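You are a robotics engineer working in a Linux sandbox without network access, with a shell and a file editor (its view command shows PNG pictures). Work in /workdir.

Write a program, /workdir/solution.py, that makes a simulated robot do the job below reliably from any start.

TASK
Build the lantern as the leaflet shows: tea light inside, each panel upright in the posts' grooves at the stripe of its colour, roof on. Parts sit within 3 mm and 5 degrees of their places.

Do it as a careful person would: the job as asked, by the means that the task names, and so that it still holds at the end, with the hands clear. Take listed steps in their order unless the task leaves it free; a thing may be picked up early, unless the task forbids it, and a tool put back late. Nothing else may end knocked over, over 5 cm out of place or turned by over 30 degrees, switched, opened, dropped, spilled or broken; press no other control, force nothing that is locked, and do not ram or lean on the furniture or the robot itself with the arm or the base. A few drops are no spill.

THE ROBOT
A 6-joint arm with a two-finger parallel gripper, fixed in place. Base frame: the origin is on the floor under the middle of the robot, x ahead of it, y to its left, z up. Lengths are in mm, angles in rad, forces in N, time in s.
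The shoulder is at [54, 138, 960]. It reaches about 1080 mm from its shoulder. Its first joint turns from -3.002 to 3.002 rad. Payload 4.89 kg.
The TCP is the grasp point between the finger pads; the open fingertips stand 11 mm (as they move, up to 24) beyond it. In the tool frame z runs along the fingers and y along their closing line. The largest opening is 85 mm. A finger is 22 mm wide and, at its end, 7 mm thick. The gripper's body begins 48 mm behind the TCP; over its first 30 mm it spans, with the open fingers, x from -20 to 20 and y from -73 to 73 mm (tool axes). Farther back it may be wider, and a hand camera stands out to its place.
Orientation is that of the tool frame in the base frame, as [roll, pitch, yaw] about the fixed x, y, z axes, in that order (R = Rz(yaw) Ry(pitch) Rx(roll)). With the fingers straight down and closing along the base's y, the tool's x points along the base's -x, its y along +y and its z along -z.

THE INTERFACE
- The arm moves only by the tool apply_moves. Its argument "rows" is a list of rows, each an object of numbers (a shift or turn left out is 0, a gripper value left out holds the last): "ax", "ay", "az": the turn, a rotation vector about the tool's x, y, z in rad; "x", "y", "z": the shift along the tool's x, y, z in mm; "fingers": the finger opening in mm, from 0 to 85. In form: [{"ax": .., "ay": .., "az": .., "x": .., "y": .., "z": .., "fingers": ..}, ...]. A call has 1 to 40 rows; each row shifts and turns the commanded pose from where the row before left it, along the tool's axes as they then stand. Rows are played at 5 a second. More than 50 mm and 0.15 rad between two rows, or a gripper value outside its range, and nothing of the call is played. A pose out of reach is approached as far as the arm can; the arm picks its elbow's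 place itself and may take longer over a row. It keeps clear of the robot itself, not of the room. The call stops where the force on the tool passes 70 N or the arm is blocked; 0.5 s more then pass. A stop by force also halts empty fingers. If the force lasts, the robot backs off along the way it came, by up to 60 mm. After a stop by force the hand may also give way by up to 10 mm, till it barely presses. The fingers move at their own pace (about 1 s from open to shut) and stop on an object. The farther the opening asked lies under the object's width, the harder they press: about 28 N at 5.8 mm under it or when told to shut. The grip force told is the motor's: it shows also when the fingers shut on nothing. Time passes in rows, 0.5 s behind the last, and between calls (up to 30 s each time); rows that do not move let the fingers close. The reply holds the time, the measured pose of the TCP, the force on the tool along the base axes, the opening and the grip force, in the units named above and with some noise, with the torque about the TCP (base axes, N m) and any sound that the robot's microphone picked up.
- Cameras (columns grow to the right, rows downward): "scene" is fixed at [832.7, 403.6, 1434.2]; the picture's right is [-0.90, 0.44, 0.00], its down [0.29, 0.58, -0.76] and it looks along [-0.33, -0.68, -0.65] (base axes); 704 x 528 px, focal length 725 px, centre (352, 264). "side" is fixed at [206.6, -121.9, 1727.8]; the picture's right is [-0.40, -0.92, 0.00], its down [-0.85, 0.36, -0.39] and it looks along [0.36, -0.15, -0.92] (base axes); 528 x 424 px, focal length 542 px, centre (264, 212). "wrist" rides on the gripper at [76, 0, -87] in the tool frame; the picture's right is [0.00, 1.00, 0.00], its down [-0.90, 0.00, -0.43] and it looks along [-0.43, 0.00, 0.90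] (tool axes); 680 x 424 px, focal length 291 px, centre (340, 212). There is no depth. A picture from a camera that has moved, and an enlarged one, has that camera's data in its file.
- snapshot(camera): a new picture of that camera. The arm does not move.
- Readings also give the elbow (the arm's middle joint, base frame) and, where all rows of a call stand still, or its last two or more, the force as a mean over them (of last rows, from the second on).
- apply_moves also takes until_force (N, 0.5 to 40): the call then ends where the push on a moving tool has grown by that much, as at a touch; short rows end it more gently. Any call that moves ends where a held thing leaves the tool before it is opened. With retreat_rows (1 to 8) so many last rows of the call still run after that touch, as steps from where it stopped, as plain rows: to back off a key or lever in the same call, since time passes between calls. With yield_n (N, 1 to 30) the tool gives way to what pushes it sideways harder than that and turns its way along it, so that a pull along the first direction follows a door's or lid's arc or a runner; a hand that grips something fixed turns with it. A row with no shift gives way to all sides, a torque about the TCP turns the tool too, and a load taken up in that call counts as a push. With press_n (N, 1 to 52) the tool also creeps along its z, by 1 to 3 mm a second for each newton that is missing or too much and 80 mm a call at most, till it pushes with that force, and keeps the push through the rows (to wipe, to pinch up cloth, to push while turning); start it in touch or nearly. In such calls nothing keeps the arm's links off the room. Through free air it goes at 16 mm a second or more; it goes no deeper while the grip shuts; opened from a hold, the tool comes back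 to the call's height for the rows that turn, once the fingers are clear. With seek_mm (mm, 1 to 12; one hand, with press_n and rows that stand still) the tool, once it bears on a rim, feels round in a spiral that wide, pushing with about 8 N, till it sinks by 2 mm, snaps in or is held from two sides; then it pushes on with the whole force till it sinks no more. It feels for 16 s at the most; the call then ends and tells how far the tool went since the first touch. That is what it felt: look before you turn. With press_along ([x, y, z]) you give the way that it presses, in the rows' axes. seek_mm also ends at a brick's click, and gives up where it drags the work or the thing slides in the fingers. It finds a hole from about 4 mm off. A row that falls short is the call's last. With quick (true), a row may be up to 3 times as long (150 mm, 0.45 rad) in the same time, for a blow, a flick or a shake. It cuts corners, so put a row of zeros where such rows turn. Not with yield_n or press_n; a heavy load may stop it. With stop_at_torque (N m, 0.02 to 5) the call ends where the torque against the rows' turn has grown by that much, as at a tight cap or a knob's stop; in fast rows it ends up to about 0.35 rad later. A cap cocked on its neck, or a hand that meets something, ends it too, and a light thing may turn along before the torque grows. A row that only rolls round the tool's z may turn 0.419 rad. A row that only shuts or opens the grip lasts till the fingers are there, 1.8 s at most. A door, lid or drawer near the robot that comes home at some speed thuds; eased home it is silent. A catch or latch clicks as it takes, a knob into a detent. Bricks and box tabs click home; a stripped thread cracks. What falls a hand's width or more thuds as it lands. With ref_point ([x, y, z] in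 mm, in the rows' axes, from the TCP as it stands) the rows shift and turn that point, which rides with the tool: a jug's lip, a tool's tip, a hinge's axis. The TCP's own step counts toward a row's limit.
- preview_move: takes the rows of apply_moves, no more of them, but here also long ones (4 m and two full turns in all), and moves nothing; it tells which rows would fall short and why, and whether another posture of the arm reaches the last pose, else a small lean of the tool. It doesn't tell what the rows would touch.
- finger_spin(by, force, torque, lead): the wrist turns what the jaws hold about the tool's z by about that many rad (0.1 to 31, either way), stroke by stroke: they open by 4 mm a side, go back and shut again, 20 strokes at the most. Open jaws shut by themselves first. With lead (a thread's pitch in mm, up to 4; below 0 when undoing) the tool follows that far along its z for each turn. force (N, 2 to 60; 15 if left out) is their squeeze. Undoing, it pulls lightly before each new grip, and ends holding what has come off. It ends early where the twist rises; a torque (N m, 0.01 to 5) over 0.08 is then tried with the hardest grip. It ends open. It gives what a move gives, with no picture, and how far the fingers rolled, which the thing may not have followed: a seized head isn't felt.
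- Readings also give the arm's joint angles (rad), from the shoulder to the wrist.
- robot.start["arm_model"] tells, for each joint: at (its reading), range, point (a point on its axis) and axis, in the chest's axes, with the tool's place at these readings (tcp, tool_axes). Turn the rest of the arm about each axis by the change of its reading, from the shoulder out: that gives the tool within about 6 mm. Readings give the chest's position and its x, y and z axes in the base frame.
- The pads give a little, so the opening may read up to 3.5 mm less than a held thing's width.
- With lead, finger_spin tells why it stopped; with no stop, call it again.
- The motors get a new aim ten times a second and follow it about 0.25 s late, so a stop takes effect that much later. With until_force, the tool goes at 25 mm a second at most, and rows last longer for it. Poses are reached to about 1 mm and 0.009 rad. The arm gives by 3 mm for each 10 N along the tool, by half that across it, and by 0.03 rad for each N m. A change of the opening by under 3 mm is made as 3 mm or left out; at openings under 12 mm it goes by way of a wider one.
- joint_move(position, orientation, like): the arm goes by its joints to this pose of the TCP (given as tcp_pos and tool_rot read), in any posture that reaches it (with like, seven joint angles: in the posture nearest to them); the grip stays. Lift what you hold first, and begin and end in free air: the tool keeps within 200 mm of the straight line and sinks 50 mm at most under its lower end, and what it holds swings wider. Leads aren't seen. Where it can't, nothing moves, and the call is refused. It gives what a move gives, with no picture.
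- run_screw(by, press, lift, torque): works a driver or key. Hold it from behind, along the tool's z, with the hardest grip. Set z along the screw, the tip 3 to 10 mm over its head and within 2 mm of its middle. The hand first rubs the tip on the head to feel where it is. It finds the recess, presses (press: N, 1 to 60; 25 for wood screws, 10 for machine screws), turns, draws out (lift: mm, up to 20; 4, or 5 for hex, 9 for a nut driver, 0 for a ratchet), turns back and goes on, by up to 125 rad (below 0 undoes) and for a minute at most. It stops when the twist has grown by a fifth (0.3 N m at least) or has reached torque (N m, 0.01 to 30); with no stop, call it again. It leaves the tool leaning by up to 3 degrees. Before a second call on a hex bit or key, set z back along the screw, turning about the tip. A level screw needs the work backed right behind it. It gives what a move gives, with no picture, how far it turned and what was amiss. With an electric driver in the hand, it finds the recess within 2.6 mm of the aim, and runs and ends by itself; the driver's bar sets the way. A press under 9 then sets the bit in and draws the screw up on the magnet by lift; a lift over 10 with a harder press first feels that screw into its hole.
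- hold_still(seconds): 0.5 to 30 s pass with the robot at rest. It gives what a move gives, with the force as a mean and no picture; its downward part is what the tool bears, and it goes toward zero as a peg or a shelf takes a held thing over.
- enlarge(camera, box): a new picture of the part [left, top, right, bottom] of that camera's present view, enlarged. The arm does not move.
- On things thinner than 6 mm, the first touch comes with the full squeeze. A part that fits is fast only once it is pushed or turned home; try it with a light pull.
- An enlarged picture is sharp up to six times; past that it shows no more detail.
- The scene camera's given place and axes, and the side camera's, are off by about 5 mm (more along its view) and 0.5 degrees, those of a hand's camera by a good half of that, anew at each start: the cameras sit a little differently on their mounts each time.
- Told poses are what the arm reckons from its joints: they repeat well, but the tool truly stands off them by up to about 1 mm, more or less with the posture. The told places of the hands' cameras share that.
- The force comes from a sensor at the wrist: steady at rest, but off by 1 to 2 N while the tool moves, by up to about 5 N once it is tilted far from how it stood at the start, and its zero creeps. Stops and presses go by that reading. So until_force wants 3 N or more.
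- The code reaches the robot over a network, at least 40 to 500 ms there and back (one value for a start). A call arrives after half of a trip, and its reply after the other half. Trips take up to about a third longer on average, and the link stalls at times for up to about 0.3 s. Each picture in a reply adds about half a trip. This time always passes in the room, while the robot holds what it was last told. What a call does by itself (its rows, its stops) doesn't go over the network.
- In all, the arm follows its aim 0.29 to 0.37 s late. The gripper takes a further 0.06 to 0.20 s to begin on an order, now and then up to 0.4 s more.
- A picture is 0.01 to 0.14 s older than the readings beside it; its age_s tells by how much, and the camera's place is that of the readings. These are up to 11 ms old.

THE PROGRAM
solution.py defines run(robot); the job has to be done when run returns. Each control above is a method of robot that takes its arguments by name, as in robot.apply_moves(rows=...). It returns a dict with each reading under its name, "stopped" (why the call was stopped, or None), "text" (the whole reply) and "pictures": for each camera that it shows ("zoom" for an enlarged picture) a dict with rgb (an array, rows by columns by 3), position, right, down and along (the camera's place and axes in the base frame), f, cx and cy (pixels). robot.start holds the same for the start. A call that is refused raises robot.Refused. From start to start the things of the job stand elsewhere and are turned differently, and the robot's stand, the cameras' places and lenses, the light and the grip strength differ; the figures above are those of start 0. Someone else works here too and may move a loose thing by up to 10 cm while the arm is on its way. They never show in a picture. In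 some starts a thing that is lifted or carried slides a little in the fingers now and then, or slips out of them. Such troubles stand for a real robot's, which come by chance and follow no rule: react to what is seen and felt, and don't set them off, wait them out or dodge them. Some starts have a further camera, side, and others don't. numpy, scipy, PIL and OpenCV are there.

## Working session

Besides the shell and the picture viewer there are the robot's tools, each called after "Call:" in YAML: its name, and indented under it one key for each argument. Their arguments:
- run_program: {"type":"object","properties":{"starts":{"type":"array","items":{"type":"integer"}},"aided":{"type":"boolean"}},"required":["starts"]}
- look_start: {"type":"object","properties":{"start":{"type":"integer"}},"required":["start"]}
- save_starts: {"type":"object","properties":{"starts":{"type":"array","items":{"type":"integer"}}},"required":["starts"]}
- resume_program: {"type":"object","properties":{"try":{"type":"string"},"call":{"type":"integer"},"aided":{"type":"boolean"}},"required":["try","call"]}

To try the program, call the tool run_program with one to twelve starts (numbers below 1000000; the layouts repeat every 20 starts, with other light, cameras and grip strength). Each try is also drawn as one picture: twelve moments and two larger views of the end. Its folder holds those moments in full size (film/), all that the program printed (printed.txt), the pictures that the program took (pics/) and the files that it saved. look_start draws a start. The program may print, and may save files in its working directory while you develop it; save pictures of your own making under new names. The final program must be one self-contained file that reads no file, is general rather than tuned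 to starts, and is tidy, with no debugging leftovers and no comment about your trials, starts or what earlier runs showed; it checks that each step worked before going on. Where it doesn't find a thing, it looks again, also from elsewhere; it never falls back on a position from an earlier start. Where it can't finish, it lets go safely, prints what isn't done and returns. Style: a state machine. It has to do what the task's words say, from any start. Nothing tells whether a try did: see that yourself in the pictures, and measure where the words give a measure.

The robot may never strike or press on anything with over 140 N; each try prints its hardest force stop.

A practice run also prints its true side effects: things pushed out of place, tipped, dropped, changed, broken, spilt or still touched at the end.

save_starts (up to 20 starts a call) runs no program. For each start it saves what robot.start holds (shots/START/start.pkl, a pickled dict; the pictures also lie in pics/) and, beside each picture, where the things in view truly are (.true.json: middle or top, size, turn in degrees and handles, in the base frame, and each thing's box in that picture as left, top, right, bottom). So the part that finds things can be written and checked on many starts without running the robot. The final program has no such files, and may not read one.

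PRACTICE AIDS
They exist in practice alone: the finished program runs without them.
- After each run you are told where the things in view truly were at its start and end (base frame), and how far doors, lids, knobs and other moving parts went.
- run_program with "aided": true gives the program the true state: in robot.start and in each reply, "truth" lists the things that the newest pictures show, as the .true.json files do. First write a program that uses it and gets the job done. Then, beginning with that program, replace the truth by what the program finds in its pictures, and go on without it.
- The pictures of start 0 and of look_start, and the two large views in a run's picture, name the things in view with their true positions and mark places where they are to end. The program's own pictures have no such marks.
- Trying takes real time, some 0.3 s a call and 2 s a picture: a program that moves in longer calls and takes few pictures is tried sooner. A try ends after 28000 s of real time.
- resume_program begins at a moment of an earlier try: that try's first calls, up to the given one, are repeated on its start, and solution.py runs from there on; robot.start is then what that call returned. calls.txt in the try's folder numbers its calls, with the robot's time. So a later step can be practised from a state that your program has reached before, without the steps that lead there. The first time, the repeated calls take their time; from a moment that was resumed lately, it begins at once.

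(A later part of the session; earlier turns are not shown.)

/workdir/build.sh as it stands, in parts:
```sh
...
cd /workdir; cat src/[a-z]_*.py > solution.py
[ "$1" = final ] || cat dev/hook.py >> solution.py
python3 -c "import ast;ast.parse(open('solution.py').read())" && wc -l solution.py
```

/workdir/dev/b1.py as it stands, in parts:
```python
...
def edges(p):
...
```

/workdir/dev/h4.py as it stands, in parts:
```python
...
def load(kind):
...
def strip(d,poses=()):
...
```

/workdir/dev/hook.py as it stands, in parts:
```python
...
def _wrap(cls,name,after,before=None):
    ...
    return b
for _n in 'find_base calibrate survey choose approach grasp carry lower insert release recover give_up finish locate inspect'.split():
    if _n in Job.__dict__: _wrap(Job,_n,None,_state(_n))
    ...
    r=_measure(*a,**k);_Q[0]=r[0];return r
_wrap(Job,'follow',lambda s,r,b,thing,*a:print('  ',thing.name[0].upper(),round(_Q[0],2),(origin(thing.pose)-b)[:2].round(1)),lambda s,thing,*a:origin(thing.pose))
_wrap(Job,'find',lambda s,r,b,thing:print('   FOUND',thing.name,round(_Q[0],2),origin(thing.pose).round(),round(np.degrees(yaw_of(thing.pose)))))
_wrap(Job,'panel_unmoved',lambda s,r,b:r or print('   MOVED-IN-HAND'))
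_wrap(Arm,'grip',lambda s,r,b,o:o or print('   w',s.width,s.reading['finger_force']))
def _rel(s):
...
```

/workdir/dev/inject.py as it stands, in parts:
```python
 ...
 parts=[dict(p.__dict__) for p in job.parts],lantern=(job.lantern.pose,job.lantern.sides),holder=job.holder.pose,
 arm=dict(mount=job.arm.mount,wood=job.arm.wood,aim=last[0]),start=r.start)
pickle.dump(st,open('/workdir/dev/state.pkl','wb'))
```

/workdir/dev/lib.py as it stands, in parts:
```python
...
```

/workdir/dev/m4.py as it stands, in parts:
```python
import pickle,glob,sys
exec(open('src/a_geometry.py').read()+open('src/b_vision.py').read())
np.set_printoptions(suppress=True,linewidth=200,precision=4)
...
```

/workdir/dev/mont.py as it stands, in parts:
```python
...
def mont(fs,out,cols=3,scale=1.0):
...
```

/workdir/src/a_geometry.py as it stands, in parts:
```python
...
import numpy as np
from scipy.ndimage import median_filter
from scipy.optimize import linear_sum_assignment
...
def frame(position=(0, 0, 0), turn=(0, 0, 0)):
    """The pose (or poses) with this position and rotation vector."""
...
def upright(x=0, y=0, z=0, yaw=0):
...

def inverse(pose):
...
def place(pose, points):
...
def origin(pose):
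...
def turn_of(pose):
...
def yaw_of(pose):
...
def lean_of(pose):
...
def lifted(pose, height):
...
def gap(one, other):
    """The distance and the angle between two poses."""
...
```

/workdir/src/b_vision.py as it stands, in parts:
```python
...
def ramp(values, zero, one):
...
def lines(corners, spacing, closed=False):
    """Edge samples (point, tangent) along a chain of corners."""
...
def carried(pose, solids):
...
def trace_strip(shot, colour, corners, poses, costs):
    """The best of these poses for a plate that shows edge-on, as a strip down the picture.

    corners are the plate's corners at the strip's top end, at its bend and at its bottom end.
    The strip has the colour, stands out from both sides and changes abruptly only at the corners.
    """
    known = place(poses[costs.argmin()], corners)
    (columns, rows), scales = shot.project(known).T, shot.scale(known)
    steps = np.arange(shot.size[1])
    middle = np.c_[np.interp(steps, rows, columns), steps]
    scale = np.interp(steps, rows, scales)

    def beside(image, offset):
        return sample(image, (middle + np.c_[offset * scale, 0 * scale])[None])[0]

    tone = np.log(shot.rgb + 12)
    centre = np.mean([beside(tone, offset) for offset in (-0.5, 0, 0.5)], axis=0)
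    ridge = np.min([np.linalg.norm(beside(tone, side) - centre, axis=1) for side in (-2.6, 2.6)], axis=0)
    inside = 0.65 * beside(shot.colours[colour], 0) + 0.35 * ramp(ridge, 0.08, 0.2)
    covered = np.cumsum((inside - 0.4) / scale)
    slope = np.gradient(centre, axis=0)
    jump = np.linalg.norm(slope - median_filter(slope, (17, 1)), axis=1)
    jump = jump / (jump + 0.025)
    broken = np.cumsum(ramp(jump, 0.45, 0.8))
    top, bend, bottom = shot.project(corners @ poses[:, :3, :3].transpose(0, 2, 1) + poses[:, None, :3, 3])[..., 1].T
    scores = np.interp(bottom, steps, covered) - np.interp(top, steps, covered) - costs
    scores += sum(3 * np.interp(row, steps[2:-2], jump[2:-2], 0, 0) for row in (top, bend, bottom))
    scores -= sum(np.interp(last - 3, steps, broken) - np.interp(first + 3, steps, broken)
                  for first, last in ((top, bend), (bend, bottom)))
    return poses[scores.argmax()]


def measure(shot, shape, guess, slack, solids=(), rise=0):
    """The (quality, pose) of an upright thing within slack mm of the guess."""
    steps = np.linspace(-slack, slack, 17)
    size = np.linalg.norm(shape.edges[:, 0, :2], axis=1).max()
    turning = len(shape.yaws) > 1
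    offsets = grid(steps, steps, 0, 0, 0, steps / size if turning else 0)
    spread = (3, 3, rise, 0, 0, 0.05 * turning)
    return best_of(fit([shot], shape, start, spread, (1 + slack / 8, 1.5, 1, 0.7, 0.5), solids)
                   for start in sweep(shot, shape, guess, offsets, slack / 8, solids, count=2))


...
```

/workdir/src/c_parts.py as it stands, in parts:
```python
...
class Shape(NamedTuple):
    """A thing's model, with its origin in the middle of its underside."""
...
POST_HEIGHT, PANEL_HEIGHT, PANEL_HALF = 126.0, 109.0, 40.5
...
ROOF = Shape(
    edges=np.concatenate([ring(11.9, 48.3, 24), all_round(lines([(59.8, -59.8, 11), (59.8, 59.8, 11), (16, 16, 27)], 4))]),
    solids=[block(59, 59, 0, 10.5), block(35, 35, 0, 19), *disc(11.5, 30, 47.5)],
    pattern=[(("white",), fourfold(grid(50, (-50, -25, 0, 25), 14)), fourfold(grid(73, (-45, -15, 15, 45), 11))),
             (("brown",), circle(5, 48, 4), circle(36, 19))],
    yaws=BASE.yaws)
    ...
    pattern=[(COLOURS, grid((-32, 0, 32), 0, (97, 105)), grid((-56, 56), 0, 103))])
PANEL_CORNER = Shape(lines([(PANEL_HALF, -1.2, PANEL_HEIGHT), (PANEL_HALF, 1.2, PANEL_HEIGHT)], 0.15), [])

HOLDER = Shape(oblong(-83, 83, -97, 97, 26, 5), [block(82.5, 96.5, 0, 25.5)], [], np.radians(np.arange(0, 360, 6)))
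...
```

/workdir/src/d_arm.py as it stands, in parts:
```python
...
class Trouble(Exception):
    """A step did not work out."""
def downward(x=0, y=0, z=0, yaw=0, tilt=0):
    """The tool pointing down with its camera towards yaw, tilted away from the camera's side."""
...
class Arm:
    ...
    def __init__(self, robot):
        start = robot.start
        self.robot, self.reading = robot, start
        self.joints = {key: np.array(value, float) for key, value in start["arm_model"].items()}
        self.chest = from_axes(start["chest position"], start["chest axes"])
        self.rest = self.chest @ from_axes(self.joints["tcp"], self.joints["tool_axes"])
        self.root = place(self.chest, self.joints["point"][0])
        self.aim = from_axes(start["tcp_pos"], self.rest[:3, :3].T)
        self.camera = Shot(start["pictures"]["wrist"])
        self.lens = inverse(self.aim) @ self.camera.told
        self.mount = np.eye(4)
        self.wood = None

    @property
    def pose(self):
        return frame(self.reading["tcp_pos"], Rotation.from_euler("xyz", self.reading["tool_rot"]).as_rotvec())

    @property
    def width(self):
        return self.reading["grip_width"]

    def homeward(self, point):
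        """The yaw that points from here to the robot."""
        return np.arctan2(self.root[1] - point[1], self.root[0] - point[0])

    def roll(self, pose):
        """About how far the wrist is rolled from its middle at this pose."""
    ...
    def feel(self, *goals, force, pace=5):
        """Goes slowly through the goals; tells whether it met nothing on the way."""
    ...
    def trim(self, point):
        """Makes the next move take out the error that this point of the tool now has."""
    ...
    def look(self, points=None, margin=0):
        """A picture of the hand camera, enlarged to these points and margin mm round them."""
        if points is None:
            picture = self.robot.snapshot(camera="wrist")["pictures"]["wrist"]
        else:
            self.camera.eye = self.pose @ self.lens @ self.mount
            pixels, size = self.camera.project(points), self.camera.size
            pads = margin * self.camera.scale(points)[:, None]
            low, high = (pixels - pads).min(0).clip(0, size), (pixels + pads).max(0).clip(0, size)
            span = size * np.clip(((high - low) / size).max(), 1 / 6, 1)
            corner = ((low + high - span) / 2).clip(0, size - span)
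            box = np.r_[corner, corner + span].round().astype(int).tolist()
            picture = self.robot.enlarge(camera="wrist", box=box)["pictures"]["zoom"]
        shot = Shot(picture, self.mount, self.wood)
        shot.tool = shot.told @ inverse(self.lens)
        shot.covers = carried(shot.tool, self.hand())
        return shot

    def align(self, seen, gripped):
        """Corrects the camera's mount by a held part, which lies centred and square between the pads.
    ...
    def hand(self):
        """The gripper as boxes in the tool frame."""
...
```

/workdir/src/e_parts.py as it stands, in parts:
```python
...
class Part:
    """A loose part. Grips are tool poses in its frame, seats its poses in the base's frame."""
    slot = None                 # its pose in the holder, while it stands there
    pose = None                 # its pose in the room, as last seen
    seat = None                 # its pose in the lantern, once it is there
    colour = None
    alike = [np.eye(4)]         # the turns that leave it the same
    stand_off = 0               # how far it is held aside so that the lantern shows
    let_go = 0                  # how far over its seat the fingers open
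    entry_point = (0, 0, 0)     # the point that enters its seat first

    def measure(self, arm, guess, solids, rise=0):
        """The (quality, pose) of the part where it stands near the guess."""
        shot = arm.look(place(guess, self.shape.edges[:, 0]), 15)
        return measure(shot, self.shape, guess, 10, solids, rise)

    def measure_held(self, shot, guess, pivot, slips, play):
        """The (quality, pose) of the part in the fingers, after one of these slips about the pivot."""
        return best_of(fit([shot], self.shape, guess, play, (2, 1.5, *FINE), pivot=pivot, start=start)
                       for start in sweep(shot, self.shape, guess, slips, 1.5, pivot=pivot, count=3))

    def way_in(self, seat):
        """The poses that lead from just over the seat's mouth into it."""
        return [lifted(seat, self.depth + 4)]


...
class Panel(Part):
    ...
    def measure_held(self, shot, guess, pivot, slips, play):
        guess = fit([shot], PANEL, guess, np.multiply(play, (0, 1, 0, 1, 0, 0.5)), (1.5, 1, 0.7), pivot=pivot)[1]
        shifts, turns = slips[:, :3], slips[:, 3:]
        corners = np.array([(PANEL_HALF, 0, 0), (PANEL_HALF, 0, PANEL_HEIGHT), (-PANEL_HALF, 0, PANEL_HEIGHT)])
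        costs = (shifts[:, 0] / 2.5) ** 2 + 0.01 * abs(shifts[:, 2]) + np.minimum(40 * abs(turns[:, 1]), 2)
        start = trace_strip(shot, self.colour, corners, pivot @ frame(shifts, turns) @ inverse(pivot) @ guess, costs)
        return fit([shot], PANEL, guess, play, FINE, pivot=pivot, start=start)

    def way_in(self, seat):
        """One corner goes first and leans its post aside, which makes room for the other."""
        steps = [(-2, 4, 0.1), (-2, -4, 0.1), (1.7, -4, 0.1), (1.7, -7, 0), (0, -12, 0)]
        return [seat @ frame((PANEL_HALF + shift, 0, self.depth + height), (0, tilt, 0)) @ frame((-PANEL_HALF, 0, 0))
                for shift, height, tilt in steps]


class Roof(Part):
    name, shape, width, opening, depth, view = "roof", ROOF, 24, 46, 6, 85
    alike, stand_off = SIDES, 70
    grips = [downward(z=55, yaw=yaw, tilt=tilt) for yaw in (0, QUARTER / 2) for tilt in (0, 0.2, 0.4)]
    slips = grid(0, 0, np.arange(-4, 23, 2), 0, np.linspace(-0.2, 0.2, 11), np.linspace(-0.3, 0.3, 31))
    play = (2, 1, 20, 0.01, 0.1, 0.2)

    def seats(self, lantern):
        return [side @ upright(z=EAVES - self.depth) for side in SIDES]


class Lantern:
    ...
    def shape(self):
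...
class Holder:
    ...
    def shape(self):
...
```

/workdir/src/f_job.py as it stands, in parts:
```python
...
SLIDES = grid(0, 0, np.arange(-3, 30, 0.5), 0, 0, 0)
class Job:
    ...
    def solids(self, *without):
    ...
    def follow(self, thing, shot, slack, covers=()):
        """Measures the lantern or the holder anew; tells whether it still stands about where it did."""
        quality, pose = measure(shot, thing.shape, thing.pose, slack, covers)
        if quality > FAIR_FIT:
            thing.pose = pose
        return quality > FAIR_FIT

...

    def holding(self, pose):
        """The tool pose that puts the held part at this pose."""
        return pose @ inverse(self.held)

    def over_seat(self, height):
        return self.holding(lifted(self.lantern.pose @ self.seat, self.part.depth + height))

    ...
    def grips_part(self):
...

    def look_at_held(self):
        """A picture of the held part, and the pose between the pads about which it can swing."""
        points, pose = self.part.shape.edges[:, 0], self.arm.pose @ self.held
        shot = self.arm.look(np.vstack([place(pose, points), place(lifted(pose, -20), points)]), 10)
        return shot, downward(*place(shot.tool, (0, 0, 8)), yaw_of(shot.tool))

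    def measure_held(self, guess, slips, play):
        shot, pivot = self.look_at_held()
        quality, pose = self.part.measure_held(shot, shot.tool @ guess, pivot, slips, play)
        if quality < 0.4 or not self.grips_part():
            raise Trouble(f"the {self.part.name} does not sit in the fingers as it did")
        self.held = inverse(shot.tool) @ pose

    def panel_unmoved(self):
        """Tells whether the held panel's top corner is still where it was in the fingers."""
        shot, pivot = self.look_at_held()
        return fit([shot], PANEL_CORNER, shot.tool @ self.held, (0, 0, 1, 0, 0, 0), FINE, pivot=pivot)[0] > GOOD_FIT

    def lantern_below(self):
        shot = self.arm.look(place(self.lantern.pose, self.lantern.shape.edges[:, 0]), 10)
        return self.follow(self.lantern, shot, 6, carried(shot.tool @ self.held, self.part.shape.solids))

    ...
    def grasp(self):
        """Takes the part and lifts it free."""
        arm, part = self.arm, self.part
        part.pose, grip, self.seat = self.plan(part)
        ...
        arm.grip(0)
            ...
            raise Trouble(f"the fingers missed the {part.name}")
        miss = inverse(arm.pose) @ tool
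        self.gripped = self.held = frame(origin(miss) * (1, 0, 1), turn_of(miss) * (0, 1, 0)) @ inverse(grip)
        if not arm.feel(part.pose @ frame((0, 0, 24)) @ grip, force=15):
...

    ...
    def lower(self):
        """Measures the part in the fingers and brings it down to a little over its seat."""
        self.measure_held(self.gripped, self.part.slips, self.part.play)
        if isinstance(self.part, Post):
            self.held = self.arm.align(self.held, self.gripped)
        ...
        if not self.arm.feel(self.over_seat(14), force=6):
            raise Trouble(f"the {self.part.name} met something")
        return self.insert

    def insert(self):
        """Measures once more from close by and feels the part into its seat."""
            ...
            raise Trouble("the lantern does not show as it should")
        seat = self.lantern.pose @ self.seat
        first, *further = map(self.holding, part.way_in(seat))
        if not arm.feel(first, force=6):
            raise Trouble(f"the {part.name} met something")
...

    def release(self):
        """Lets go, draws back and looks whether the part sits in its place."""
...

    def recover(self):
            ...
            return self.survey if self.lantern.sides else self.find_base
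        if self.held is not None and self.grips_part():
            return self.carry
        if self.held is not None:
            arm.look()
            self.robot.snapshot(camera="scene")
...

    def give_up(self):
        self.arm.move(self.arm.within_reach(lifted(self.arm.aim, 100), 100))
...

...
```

```bash
cd /workdir; cat > dev/h8.py <<'E'
exec(open('/workdir/dev/h4.py').read().split("if __name__")[0])
D=load('Panel');ims=[];line=''
sel=[int(a) for a in sys.argv[1:]] or range(len(D));R={}
for i in sel:
    d=D[i];d['i']=i;sh=d['sh'];part=Panel();part.colour=d['colour']
    pivot=downward(*place(sh.tool,(0,0,8)),yaw_of(sh.tool));g=sh.tool@d['nom']
    q,p=part.measure_held(sh,g,pivot,part.slips,part.play)
    ch=inverse(pivot)@p@inverse(g)@pivot;R[i]=(ch[0,3],ch[2,3],turn_of(ch)[1]*1000)
    if abs(R[i][1]-1)>1.5 or abs(R[i][2])>12 or sys.argv[1:]: line+='%d: %.1f %.1f %.0f | '%(i,*R[i])
    ims.append(strip(d,[p]))
print(line);mont(ims[-44:] if not sys.argv[1:] else ims,'pics/a.png',22)
E
python3 dev/h8.py
```

```text
0: -1.2 5.9 9 | 1: 0.6 -2.1 -10 | 2: 2.4 6.6 11 | 3: -3.0 6.6 151 | 4: -4.2 -4.2 202 | 5: 0.0 -3.9 55 | 6: -0.2 3.2 32 | 7: 0.3 15.7 -1 | 8: 1.8 15.4 -4 | 9: 4.5 15.1 -3 | 10: -1.7 2.3 289 | 11: -4.6 -1.6 239 | 12: -4.6 -1.3 246 | 13: 0.3 -0.6 0 | 14: 0.5 -0.7 -4 | 15: 0.5 -0.6 -4 | 16: 0.7 -0.7 -17 | 17: 1.3 30.8 -134 | 18: -0.7 -0.6 1 | 19: -0.7 -0.6 -1 | 21: -0.6 -0.7 2 | 22: -0.7 -0.7 5 | 23: -0.7 -0.7 4 | 24: -0.7 -0.7 6 | 28: -2.8 1.0 80 | 29: -2.3 -0.8 130 | 30: -1.8 -1.0 126 | 31: -2.8 -1.2 166 | 38: 0.2 6.3 -2 | 39: 0.3 6.2 -2 | 46: -0.8 27.3 2 | 47: -1.8 26.2 -18 | 48: -4.1 24.4 -13 | 49: -0.9 26.9 -6 | 50: -1.2 27.4 5 | 51: -0.4 27.1 -3 | 58: 0.9 35.2 -90 | 59: 2.1 38.7 -71 | 60: -1.0 5.0 14 | 62: -1.8 18.0 -40 | 63: 1.0 38.3 -76 | 64: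 -1.0 4.3 14 | 66: -1.4 0.8 16 | 76: 0.4 3.2 -4 | 77: 0.4 3.0 -2 | 78: 0.5 6.5 -4 | 79: 0.5 6.5 -5 | 87: 1.7 39.0 -95 | 88: -3.2 12.2 -276 | 89: 0.4 1.8 -20 | 91: -2.0 0.5 113 | 92: -1.2 -0.4 122 | 93: -3.0 -1.6 243 | 94: 0.1 38.9 34 | 95: 0.4 37.6 59 | 96: -0.0 -9.5 236 | 97: -1.0 -6.7 244 | 98: 3.3 36.2 28 | 
```

View /workdir/pics/a.png

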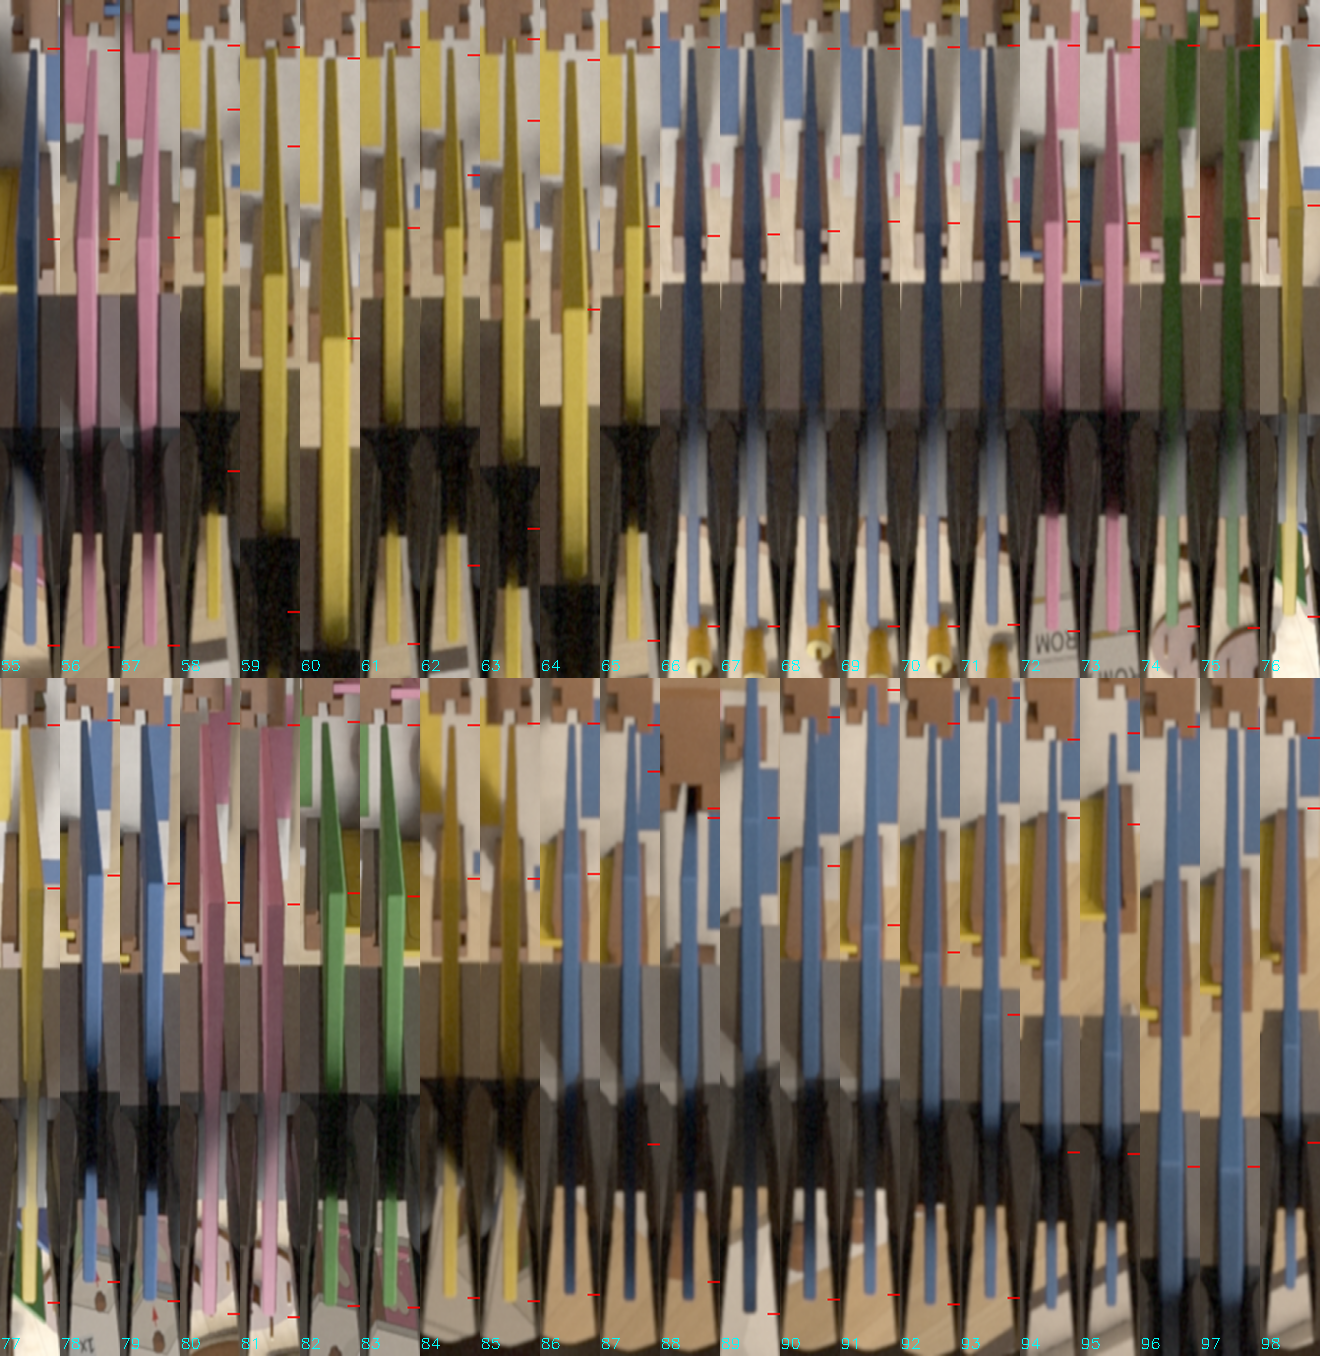

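```bash
cd /workdir; python3 - <<'E'
p='src/b_vision.py';s=open(p).read()
s=s.replace('''    covered = np.cumsum((inside - 0.4) / scale)
''','''    lit = minimum_filter(ramp(np.exp(centre.max(1)) - 12, 18, 40), 5)
    covered = np.cumsum(lit * (inside - 0.4) / scale)
''').replace('''    jump = jump / (jump + 0.025)
''','''    jump = lit * jump / (jump + 0.025)
''').replace('''only at the corners.
''','''only at the corners.
    Rows in deep shade count neither way.
''')
open(p,'w').write(s)
p='src/a_geometry.py';s=open(p).read().replace('import median_filter','import median_filter, minimum_filter');open(p,'w').write(s)
E
python3 dev/h8.py
```

```text
0: -1.2 5.9 9 | 1: 0.6 -2.1 -10 | 2: 2.4 6.6 11 | 3: -3.0 6.6 151 | 4: -4.2 -4.2 202 | 5: 0.0 -3.9 55 | 6: -0.2 3.2 32 | 7: 0.3 15.7 -1 | 8: 1.8 15.4 -4 | 9: 4.5 15.1 -3 | 10: -1.7 2.3 289 | 11: -4.6 -1.6 239 | 12: -4.6 -1.3 246 | 13: 0.3 -0.6 0 | 14: 0.5 -0.7 -4 | 15: 0.5 -0.6 -4 | 16: 0.7 -0.7 -17 | 17: 1.1 -1.0 -50 | 18: -0.7 -0.6 1 | 19: -0.7 -0.6 -1 | 21: -0.6 -0.7 2 | 22: -0.7 -0.7 5 | 23: -0.7 -0.7 4 | 24: -0.7 -0.7 6 | 28: -2.8 1.0 80 | 29: -2.3 -0.8 130 | 30: -1.8 -1.0 126 | 31: -2.8 -1.2 166 | 38: 0.2 6.3 -2 | 39: 0.3 6.2 -2 | 46: -0.8 27.3 2 | 47: -1.8 26.2 -19 | 48: -1.1 24.6 -49 | 49: -0.9 26.9 -6 | 50: -1.2 27.4 5 | 51: -0.3 27.1 -4 | 59: -1.2 -13.6 -199 | 60: -1.0 5.0 14 | 63: -1.1 4.2 12 | 64: -1.0 4.3 14 | 74: 1.4 1.5 -56 | 76: 0.4 3.2 -4 | 77: 0.4 3.0 -2 | 78: 0.5 6.5 -4 | 79: 0.5 6.5 -5 | 88: 1.9 14.5 -253 | 89: 0.4 1.8 -20 | 91: -2.0 0.5 113 | 92: -1.2 -0.4 122 | 93: -3.0 -1.6 243 | 94: -2.9 -1.9 243 | 95: -3.2 -2.0 269 | 96: -0.0 -9.5 236 | 97: -1.0 -6.7 244 | 98: -3.4 -1.9 269 | 
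```

```bash
cd /workdir; python3 dev/h8.py 58 59 61 62 65 66 67 68 69 70 74 75 47 48 49 1 2 7 8 9 16 17
```

```text
58: 0.1 0.9 -2 | 59: -1.2 -13.6 -199 | 61: 0.1 0.6 5 | 62: -0.9 1.6 -8 | 65: 0.1 0.6 4 | 66: 0.2 0.4 -3 | 67: -0.0 0.4 -2 | 68: 0.4 0.4 -8 | 69: 0.1 0.4 -3 | 70: -0.2 0.6 -1 | 74: 1.4 1.5 -56 | 75: 0.3 0.9 3 | 47: -1.8 26.2 -19 | 48: -1.1 24.6 -49 | 49: -0.9 26.9 -6 | 1: 0.6 -2.1 -10 | 2: 2.4 6.6 11 | 7: 0.3 15.7 -1 | 8: 1.8 15.4 -4 | 9: 4.5 15.1 -3 | 16: 0.7 -0.7 -17 | 17: 1.1 -1.0 -50 | 
```

View /workdir/pics/a.png

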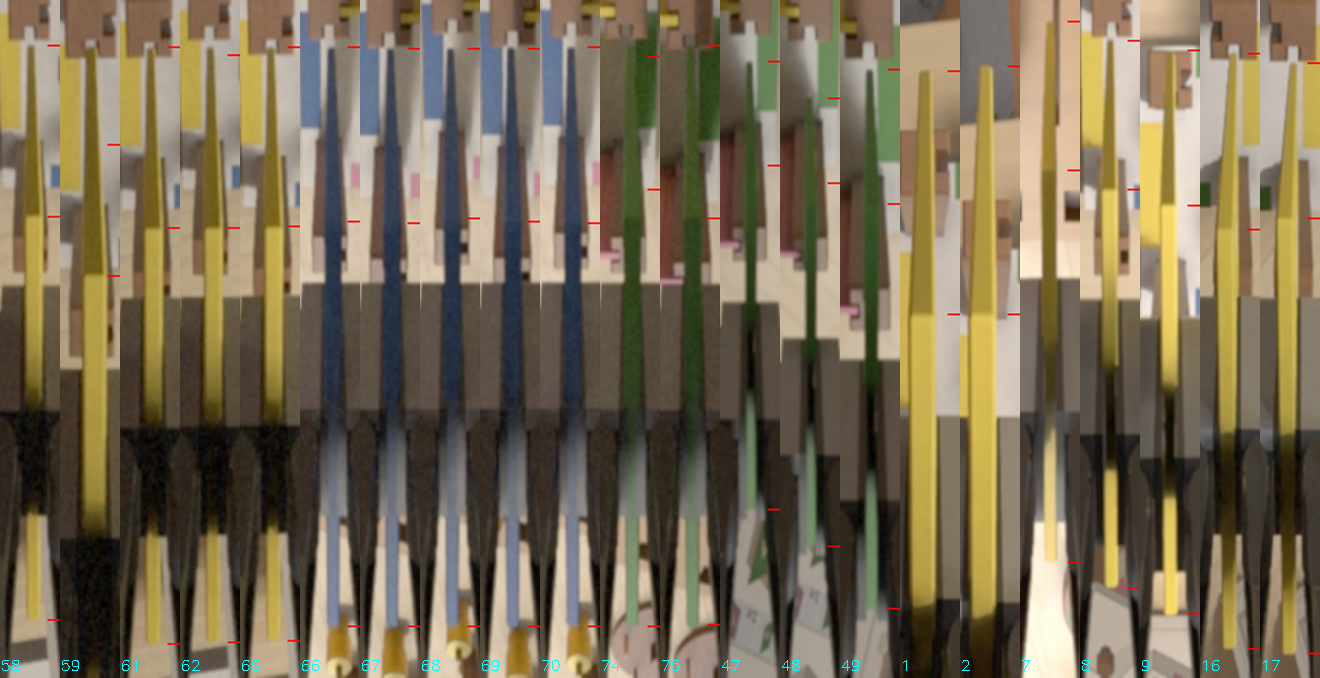

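```bash
cd /workdir; python3 - <<'E'
p='src/e_parts.py';s=open(p).read()
s=s.replace('''    colour = None
    alike = [np.eye(4)] ''','''    colour = None
    knocked = False             # whether it has met something since it was taken
    alike = [np.eye(4)] ''')
s=s.replace('''        costs = (shifts[:, 0] / 2.5) ** 2 + 0.01 * abs(shifts[:, 2]) + np.minimum(40 * abs(turns[:, 1]), 2)
''','''        swings = (shifts[:, 0] / 2.5) ** 2 + np.minimum(40 * abs(turns[:, 1]), 2)
        costs = swings * (1 if self.knocked else 3) + 0.01 * abs(shifts[:, 2])
''')
s=s.replace('''        steps = [(-2, 4, 0.1), (-2, -4, 0.1), (1.7, -4, 0.1), (1.7, -7, 0), (0, -12, 0)]
        return [seat @ frame((PANEL_HALF + shift, 0, self.depth + height), (0, tilt, 0)) @ frame((-PANEL_HALF, 0, 0))
                for shift, height, tilt in steps]
''','''        steps = [(-2, 4, 0.1), (-2, -4, 0.1), (1.7, -4, 0.1), (1.7, -7, 0), (0, -12, 0)]
        return [seat @ frame((PANEL_HALF + shift, 0, self.depth + height), (0, tilt, 0)) @ frame((-PANEL_HALF, 0, 0))
                for shift, height, tilt in steps]

    def sway(self, seat):
        """Going down from side to side lets an edge that rides on a groove's lip drop into the groove."""
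        return [seat @ frame((0, aside, self.depth - down)) for aside, down in [(2, 20), (-2, 36), (0, 44)]]
''')
s=s.replace('"roof", ROOF, 24, 46, 6, 85','"roof", ROOF, 24, 46, 8, 85')
open(p,'w').write(s)

p='src/c_parts.py';s=open(p).read()
s=s.replace('''PANEL_CORNER = Shape(lines([(PANEL_HALF, -1.2, PANEL_HEIGHT), (PANEL_HALF, 1.2, PANEL_HEIGHT)], 0.15), [])
''','')
open(p,'w').write(s)

p='src/b_vision.py';s=open(p).read()
s=s.replace('solids=(), rise=0):\n    """The (quality, pose) of an upright','solids=(), rise=0, lean=0):\n    """The (quality, pose) of an upright').replace('spread = (3, 3, rise, 0, 0, 0.05 * turning)','spread = (3, 3, rise, lean, lean, 0.05 * turning)')
open(p,'w').write(s)

p='src/d_arm.py';s=open(p).read()
s=s.replace('''        self.mount = np.eye(4)
        self.wood = None
''','''        self.mount = np.eye(4)      # how the camera truly sits, from its told pose
        self.offset = np.eye(4)     # where the last picture puts the tool, from its told pose
        self.wood = None
''')
s=s.replace('''        return frame(self.reading["tcp_pos"], Rotation.from_euler("xyz", self.reading["tool_rot"]).as_rotvec())
''','''        turn = Rotation.from_euler("xyz", self.reading["tool_rot"]).as_rotvec()
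        return frame(self.reading["tcp_pos"], turn) @ self.offset
''')
s=s.replace('''        shot.covers = carried(shot.tool, self.hand())
''','''        shot.covers = carried(shot.tool, self.hand())
        change = inverse(self.pose) @ shot.tool
        self.offset, self.aim = self.offset @ change, self.aim @ change
''')
s=s.replace('''    def homeward(''','''    @property
    def push(self):
        """How hard the tool is pushed upwards."""
        return self.reading["force"][2]

    def homeward(''')
open(p,'w').write(s)

p='src/f_job.py';s=open(p).read()
s=s.replace('''        quality, pose = measure(shot, thing.shape, thing.pose, slack, covers)
''','''        guess = upright(*thing.pose[:2, 3], self.table, yaw_of(thing.pose))
        quality, pose = measure(shot, thing.shape, guess, slack, covers, lean=0.005 * (thing is self.lantern))
''')
a=s.index('    def look_at_held');b=s.index('    def lantern_below')
s=s[:a]+'''    def measure_held(self, guess, slips, play):
        """Measures how the part sits in the fingers, where it may have slid and swung between the pads."""
        arm, part = self.arm, self.part
        poses = [arm.pose @ self.held, arm.pose @ self.gripped, lifted(arm.pose @ self.gripped, -20)]
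        shot = arm.look(np.vstack([place(pose, part.shape.edges[:, 0]) for pose in poses]), 10)
        pivot = downward(*place(shot.tool, (0, 0, 8)), yaw_of(shot.tool))
        quality, pose = part.measure_held(shot, shot.tool @ guess, pivot, slips, play)
        if quality < 0.4 or not self.grips_part():
            raise Trouble(f"the {part.name} does not sit in the fingers as it did")
        return inverse(shot.tool) @ pose

'''+s[b:]
s=s.replace('''        self.measure_held(self.gripped, self.part.slips, self.part.play)
''','''        self.held = self.measure_held(self.gripped, self.part.slips, self.part.play)
''')
a=s.index('    def insert(self)');b=s.index('    def release(self)')
s=s[:a]+'''    def enter(self):
        """Measures once more from close by and leads the part to the mouth of its seat, or into it."""
        arm, part = self.arm, self.part
        self.held = self.measure_held(self.held, SLIDES, (0, 0, 20, 0, 0, 0))
        if not self.lantern_below():
            raise Trouble("the lantern does not show as it should")
        first, *further = map(self.holding, part.way_in(self.target))
        if not arm.feel(first, force=6):
            raise Trouble(f"the {part.name} met something")
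        arm.trim(place(self.held, part.entry_point))
        if further and not arm.feel(*further, force=4, pace=3):
            raise Trouble(f"the {part.name} does not enter")
        return self.thread if isinstance(part, Panel) else self.insert

    def thread(self):
        """Makes sure that both edges of a panel run in their grooves."""
        arm, part = self.arm, self.part
        part.knocked = False
        if gap(self.measure_held(self.held, part.slips, part.play), self.held)[1] > 0.06:
            raise Trouble(f"the {part.name} caught on a post")
        if not arm.feel(*map(self.holding, part.sway(self.target)), force=4, pace=2.5):
            raise Trouble(f"the {part.name} met something")
        free = arm.push
        if not arm.feel(self.holding(lifted(self.target, 25)), force=4, pace=4) or arm.push > free + 1.5:
            raise Trouble(f"the {part.name} binds between the posts")
        return self.insert

    def insert(self):
        """Feels the part down into its seat."""
        arm, part = self.arm, self.part
        end = lifted(self.target, part.let_go)
        arm.feel(self.holding(lifted(end, -0.5)), force=6, pace=4)
        if (arm.pose @ self.held)[2, 3] > end[2, 3] + 2.5:
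            raise Trouble(f"the {part.name} does not go in")
        return self.release

'''+s[b:]
s=s.replace('''            raise Trouble(f"the {self.part.name} met something")
        return self.insert''','''            raise Trouble(f"the {self.part.name} met something")
        return self.enter''')
s=s.replace('''    def holding(self, pose):''','''    @property
    def target(self):
        """Where the present part belongs in the room."""
        return self.lantern.pose @ self.seat

    def holding(self, pose):''')
s=s.replace('lifted(self.lantern.pose @ self.seat, self.part.depth + height)','lifted(self.target, self.part.depth + height)')
s=s.replace('''        seat = self.lantern.pose @ self.seat
        quality, part.pose = part.measure(arm, seat, self.solids(), rise=3)
        x, y, z = origin(inverse(seat) @ part.pose)''','''        quality, part.pose = part.measure(arm, self.target, self.solids(), rise=3)
        x, y, z = origin(inverse(self.target) @ part.pose)''')
s=s.replace('''        if self.held is not None and self.grips_part():
            return self.carry
''','''        if self.held is not None and self.grips_part():
            part.knocked = True
            return self.withdraw
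''')
s=s.replace('''    def give_up(self):''','''    def withdraw(self):
        """Draws the held part gently out of its seat, so that nothing is lifted with it."""
        rise = self.over_seat(10)[2, 3] - self.arm.aim[2, 3]
        if rise > 0 and not self.arm.feel(lifted(self.arm.aim, rise), force=3, pace=3):
            raise Trouble(f"the {self.part.name} sticks")
        return self.carry

    def give_up(self):''')
s=s.replace('''        miss = inverse(arm.pose) @ tool
''','''        part.knocked = False
        miss = inverse(arm.pose) @ tool
''')
open(p,'w').write(s)
p='dev/hook.py';s=open(p).read()
s=s.replace("lower insert release","lower enter thread insert withdraw release").replace("_wrap(Job,'panel_unmoved',lambda s,r,b:r or print('   MOVED-IN-HAND'))\n","_wrap(Job,'thread',lambda s,r,b:print('   drag',s.arm.push))\n")
s=s.replace("(origin(thing.pose)-b)[:2].round(1))","(origin(thing.pose)-b)[:2].round(1),*[int(lean_of(thing.pose)*1000)]*(thing is s.lantern))")
open(p,'w').write(s)
p='dev/inject.py';s=open(p).read().replace("mount=job.arm.mount,","mount=job.arm.mount,offset=job.arm.offset,");open(p,'w').write(s)
E
python3 dev/h8.py | tr '|' '\n' | grep -E '^ *(3|5|6|17|28|48|62|74|91|93|98):' | tr '\n' '|'; ./build.sh
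```

```text
 3: -3.0 6.6 151 | 5: 0.7 -3.5 96 | 6: -0.2 2.5 29 | 17: 1.1 -1.0 -50 | 28: -2.8 1.0 80 | 48: -1.1 24.6 -49 | 91: -2.0 0.5 113 | 93: -3.0 -1.7 243 | 98: -0.0 -1.8 223 |1297 solution.py
```

Call:
run_program:
  starts: [8,9,10,11,13,14]

```text
start 8: the program ran to its end; ended at 334 s after 232 calls; force stops 0; side effects: none; picture: runs/023_start8/film.png
truly, at the start (base frame, mm): lantern base middle [466.0, -332.0, 747.0], turned 0.0 degrees; grooved post middle [634.0, -108.0, 806.0], turned -127.0 degrees; grooved post middle [713.0, -169.0, 806.0], turned -127.0 degrees; grooved post middle [673.0, -139.0, 806.0], turned 53.0 degrees; grooved post middle [753.0, -199.0, 806.0], turned -37.0 degrees; heart panel middle [621.0, -212.0, 798.0], turned -127.0 degrees; tree panel middle [685.0, -261.0, 798.0], turned -127.0 degrees; star panel middle [590.0, -188.0, 798.0], turned -127.0 degrees; house panel middle [653.0, -236.0, 798.0], turned -127.0 degrees; battery tea light middle [304.0, -379.0, 753.0], turned -59.0 degrees; lantern roof middle [425.0, -574.0, 761.0], turned 160.0 degrees; parts holder middle [656.0, -202.0, 748.0], turned -127.0 degrees
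truly, at the end (base frame, mm): lantern base middle [466.0, -331.0, 747.0], turned 0.0 degrees; grooved post middle [511.0, -376.0, 806.0], turned 91.0 degrees; grooved post middle [511.0, -286.0, 806.0], turned -179.0 degrees; grooved post middle [421.0, -377.0, 806.0], turned 0.0 degrees; grooved post middle [420.0, -287.0, 806.0], turned -90.0 degrees; heart panel middle [466.0, -376.0, 814.0], turned -179.0 degrees; tree panel middle [511.0, -331.0, 814.0], turned 91.0 degrees; star panel middle [465.0, -287.0, 814.0], turned -179.0 degrees; house panel middle [421.0, -331.0, 814.0], turned 90.0 degrees; battery tea light middle [467.0, -332.0, 771.0], turned -57.0 degrees; lantern roof middle [466.0, -330.0, 887.0], turned -180.0 degrees; parts holder middle [656.0, -202.0, 748.0], turned -127.0 degrees
The lantern is built.

start 9: the program ran to its end; ended at 256 s after 197 calls; force stops 0; side effects: luminary star is still touched; picture: runs/023_start9/film.png
truly, at the start (base frame, mm): lantern base middle [530.0, -278.0, 747.0], turned -57.0 degrees; grooved post middle [786.0, -56.0, 806.0], turned -131.0 degrees; grooved post middle [862.0, -121.0, 806.0], turned -131.0 degrees; grooved post middle [824.0, -89.0, 806.0], turned 49.0 degrees; grooved post middle [900.0, -154.0, 806.0], turned -41.0 degrees; heart panel middle [768.0, -159.0, 798.0], turned -131.0 degrees; tree panel middle [828.0, -211.0, 798.0], turned -131.0 degrees; star panel middle [737.0, -133.0, 798.0], turned -131.0 degrees; house panel middle [798.0, -185.0, 798.0], turned -131.0 degrees; battery tea light middle [401.0, -372.0, 753.0], turned -17.0 degrees; lantern roof middle [648.0, -397.0, 761.0], turned 117.0 degrees; pink long strip middle [362.0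, -536.0, 744.0], turned -134.0 degrees; orange strip middle [260.0, -468.0, 744.0], turned -134.0 degrees; blue short strip middle [294.0, -519.0, 744.0], turned -133.0 degrees; teal short strip middle [416.0, -566.0, 744.0], turned -136.0 degrees; white square middle [362.0, -621.0, 744.0], turned -138.0 degrees
truly, at the end (base frame, mm): lantern base middle [530.0, -278.0, 747.0], turned -57.0 degrees; grooved post middle [592.0, -292.0, 806.0], turned 123.0 degrees; grooved post middle [543.0, -216.0, 806.0], turned -148.0 degrees; grooved post middle [516.0, -340.0, 806.0], turned 32.0 degrees; grooved post middle [467.0, -264.0, 806.0], turned -57.0 degrees; heart panel middle [768.0, -160.0, 798.0], turned -130.0 degrees; tree panel middle [829.0, -212.0, 798.0], turned -130.0 degrees; star panel middle [565.0, -250.0, 1024.0], turned 123.0 degrees; house panel middle [798.0, -186.0, 798.0], turned -130.0 degrees; battery tea light middle [529.0, -277.0, 771.0], turned -14.0 degrees; lantern roof middle [648.0, -397.0, 761.0], turned 117.0 degrees; parts holder middle [803.0, -152.0, 748.0], turned -130.0 degrees
Not done: yellow panel, pink panel, blue panel, green panel, roof

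start 10: the program ran to its end; ended at 387 s after 247 calls; force stops 0; side effects: none; picture: runs/023_start10/film.png
truly, at the start (base frame, mm): lantern base middle [605.0, -250.0, 747.0], turned -133.0 degrees; grooved post middle [756.0, -19.0, 806.0], turned -118.0 degrees; grooved post middle [844.0, -66.0, 806.0], turned -118.0 degrees; grooved post middle [800.0, -42.0, 806.0], turned 62.0 degrees; grooved post middle [888.0, -90.0, 806.0], turned -28.0 degrees; heart panel middle [760.0, -123.0, 798.0], turned -118.0 degrees; tree panel middle [831.0, -161.0, 798.0], turned -118.0 degrees; star panel middle [725.0, -104.0, 798.0], turned -118.0 degrees; house panel middle [796.0, -142.0, 798.0], turned -118.0 degrees; battery tea light middle [336.0, -271.0, 753.0], turned 55.0 degrees; lantern roof middle [518.0, -454.0, 761.0], turned -128.0 degrees; pink long strip middle [327.0, -501.0, 744.0], turned -134.0 degrees; teal short strip middle [381.0, -531.0, 744.0], turned -136.0 degrees; orange strip middle [225.0, -433.0, 744.0], turned -134.0 degrees; blue short strip middle [259.0, -484.0, 744.0], turned -133.0 degrees
truly, at the end (base frame, mm): lantern base middle [605.0, -250.0, 747.0], turned -133.0 degrees; grooved post middle [669.0, -247.0, 806.0], turned 137.0 degrees; grooved post middle [603.0, -186.0, 806.0], turned -133.0 degrees; grooved post middle [608.0, -313.0, 806.0], turned 47.0 degrees; grooved post middle [542.0, -252.0, 806.0], turned -43.0 degrees; heart panel middle [573.0, -219.0, 814.0], turned -133.0 degrees; tree panel middle [574.0, -283.0, 814.0], turned 137.0 degrees; star panel middle [638.0, -280.0, 814.0], turned -134.0 degrees; house panel middle [636.0, -217.0, 814.0], turned 137.0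 degrees; battery tea light middle [605.0, -250.0, 771.0], turned 73.0 degrees; lantern roof middle [605.0, -250.0, 887.0], turned -133.0 degrees; lantern leaflet middle [892.0, -336.0, 868.0], turned -136.0 degrees; parts holder middle [793.0, -108.0, 748.0], turned -118.0 degrees
The lantern is built.

start 11: the program ran to its end; ended at 51 s after 38 calls; force stops 0; side effects: none; picture: runs/023_start11/film.png
truly, at the start (base frame, mm): lantern base middle [600.0, -276.0, 747.0], turned -97.0 degrees; grooved post middle [795.0, -35.0, 806.0], turned -137.0 degrees; grooved post middle [864.0, -108.0, 806.0], turned -137.0 degrees; grooved post middle [830.0, -72.0, 806.0], turned 43.0 degrees; grooved post middle [898.0, -145.0, 806.0], turned -47.0 degrees; heart panel middle [766.0, -136.0, 798.0], turned -137.0 degrees; tree panel middle [821.0, -194.0, 798.0], turned -137.0 degrees; star panel middle [739.0, -106.0, 798.0], turned -137.0 degrees; house panel middle [794.0, -165.0, 798.0], turned -137.0 degrees; battery tea light middle [438.0, -452.0, 753.0], turned 48.0 degrees; lantern roof middle [586.0, -509.0, 761.0], turned -126.0 degrees; orange strip middle [260.0, -468.0, 744.0], turned -134.0 degrees; pink long strip middle [362.0, -536.0, 744.0], turned -134.0 degrees; blue short strip middle [294.0, -519.0, 744.0], turned -133.0 degrees; teal short strip middle [416.0, -566.0, 744.0], turned -136.0 degrees
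truly, at the end (base frame, mm): lantern base middle [600.0, -276.0, 747.0], turned -97.0 degrees; grooved post middle [795.0, -35.0, 806.0], turned -137.0 degrees; grooved post middle [864.0, -108.0, 806.0], turned -137.0 degrees; grooved post middle [830.0, -72.0, 806.0], turned 43.0 degrees; grooved post middle [898.0, -145.0, 806.0], turned -47.0 degrees; heart panel middle [766.0, -136.0, 798.0], turned -137.0 degrees; tree panel middle [821.0, -194.0, 798.0], turned -137.0 degrees; star panel middle [739.0, -106.0, 798.0], turned -137.0 degrees; house panel middle [794.0, -165.0, 798.0], turned -137.0 degrees; battery tea light middle [600.0, -276.0, 771.0], turned 90.0 degrees; lantern roof middle [586.0, -509.0, 761.0], turned -126.0 degrees; parts holder middle [802.0, -132.0, 748.0], turned -137.0 degrees; lantern leaflet middle [929.0, -367.0, 868.0], turned -124.0 degrees; teal short strip middle [416.0, -566.0, 744.0], turned -136.0 degrees; pink long strip middle [362.0, -536.0, 744.0], turned -134.0 degrees; orange strip middle [260.0, -468.0, 744.0], turned -134.0 degrees
Not done: tea light, post, post, post, post, yellow panel, pink panel, blue panel, green panel, roof

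start 13: the program ran to its end; ended at 465 s after 273 calls; force stops 0; side effects: luminary roof is still touched; picture: runs/023_start13/film.png
truly, at the start (base frame, mm): lantern base middle [668.0, -345.0, 747.0], turned -144.0 degrees; grooved post middle [830.0, -22.0, 806.0], turned -148.0 degrees; grooved post middle [883.0, -107.0, 806.0], turned -148.0 degrees; grooved post middle [857.0, -65.0, 806.0], turned 32.0 degrees; grooved post middle [910.0, -149.0, 806.0], turned -58.0 degrees; heart panel middle [782.0, -115.0, 798.0], turned -148.0 degrees; tree panel middle [825.0, -183.0, 798.0], turned -148.0 degrees; star panel middle [761.0, -81.0, 798.0], turned -148.0 degrees; house panel middle [804.0, -149.0, 798.0], turned -148.0 degrees; battery tea light middle [491.0, -324.0, 753.0], turned 108.0 degrees; lantern roof middle [552.0, -537.0, 761.0], turned 153.0 degrees; pink long strip middle [362.0, -536.0, 744.0], turned -134.0 degrees; teal short strip middle [416.0, -566.0, 744.0], turned -136.0 degrees; orange strip middle [260.0, -468.0, 744.0], turned -134.0 degrees; blue short strip middle [294.0, -519.0, 744.0], turned -133.0 degrees; white square middle [362.0, -621.0, 744.0], turned -138.0 degrees
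truly, at the end (base frame, mm): lantern base middle [667.0, -345.0, 747.0], turned -145.0 degrees; grooved post middle [730.0, -355.0, 806.0], turned 125.0 degrees; grooved post middle [678.0, -282.0, 806.0], turned -145.0 degrees; grooved post middle [657.0, -407.0, 806.0], turned 35.0 degrees; grooved post middle [605.0, -334.0, 806.0], turned -54.0 degrees; heart panel middle [642.0, -308.0, 814.0], turned -145.0 degrees; tree panel middle [631.0, -371.0, 814.0], turned 126.0 degrees; star panel middle [694.0, -382.0, 814.0], turned -145.0 degrees; house panel middle [704.0, -319.0, 814.0], turned 126.0 degrees; battery tea light middle [668.0, -344.0, 771.0], turned 115.0 degrees; lantern roof middle [667.0, -344.0, 1008.0], turned -145.0 degrees; lantern leaflet middle [943.0, -415.0, 868.0], turned -135.0 degrees; parts holder middle [818.0, -118.0, 748.0], turned -148.0 degrees; teal short strip middle [416.0, -566.0, 744.0], turned -136.0 degrees
Not done: roof

start 14: the program ran to its end; ended at 333 s after 239 calls; force stops 0; side effects: none; picture: runs/023_start14/film.png
truly, at the start (base frame, mm): lantern base middle [589.0, -270.0, 747.0], turned -132.0 degrees; grooved post middle [836.0, -82.0, 806.0], turned -159.0 degrees; grooved post middle [871.0, -176.0, 806.0], turned -159.0 degrees; grooved post middle [854.0, -129.0, 806.0], turned 21.0 degrees; grooved post middle [889.0, -222.0, 806.0], turned -69.0 degrees; heart panel middle [771.0, -164.0, 798.0], turned -159.0 degrees; tree panel middle [799.0, -239.0, 798.0], turned -159.0 degrees; star panel middle [756.0, -127.0, 798.0], turned -159.0 degrees; house panel middle [785.0, -201.0, 798.0], turned -159.0 degrees; battery tea light middle [484.0, -211.0,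 753.0], turned -43.0 degrees; lantern roof middle [508.0, -569.0, 761.0], turned 57.0 degrees; teal short strip middle [381.0, -602.0, 744.0], turned -136.0 degrees; pink long strip middle [327.0, -571.0, 744.0], turned -134.0 degrees; blue short strip middle [259.0, -554.0, 744.0], turned -133.0 degrees; orange strip middle [225.0, -503.0, 744.0], turned -134.0 degrees; white square middle [327.0, -656.0, 744.0], turned -138.0 degrees
truly, at the end (base frame, mm): lantern base middle [589.0, -270.0, 747.0], turned -132.0 degrees; grooved post middle [652.0, -266.0, 806.0], turned 138.0 degrees; grooved post middle [586.0, -206.0, 806.0], turned -132.0 degrees; grooved post middle [592.0, -333.0, 806.0], turned 48.0 degrees; grooved post middle [526.0, -273.0, 806.0], turned -42.0 degrees; heart panel middle [556.0, -239.0, 814.0], turned -132.0 degrees; tree panel middle [559.0, -302.0, 814.0], turned 138.0 degrees; star panel middle [623.0, -300.0, 814.0], turned 48.0 degrees; house panel middle [619.0, -236.0, 814.0], turned 138.0 degrees; battery tea light middle [590.0, -270.0, 771.0], turned -53.0 degrees; lantern roof middle [588.0, -269.0, 887.0], turned 138.0 degrees; parts holder middle [804.0, -171.0, 748.0], turned -159.0 degrees; lantern leaflet middle [855.0, -533.0, 868.0], turned -131.0 degrees
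The lantern is built.
```

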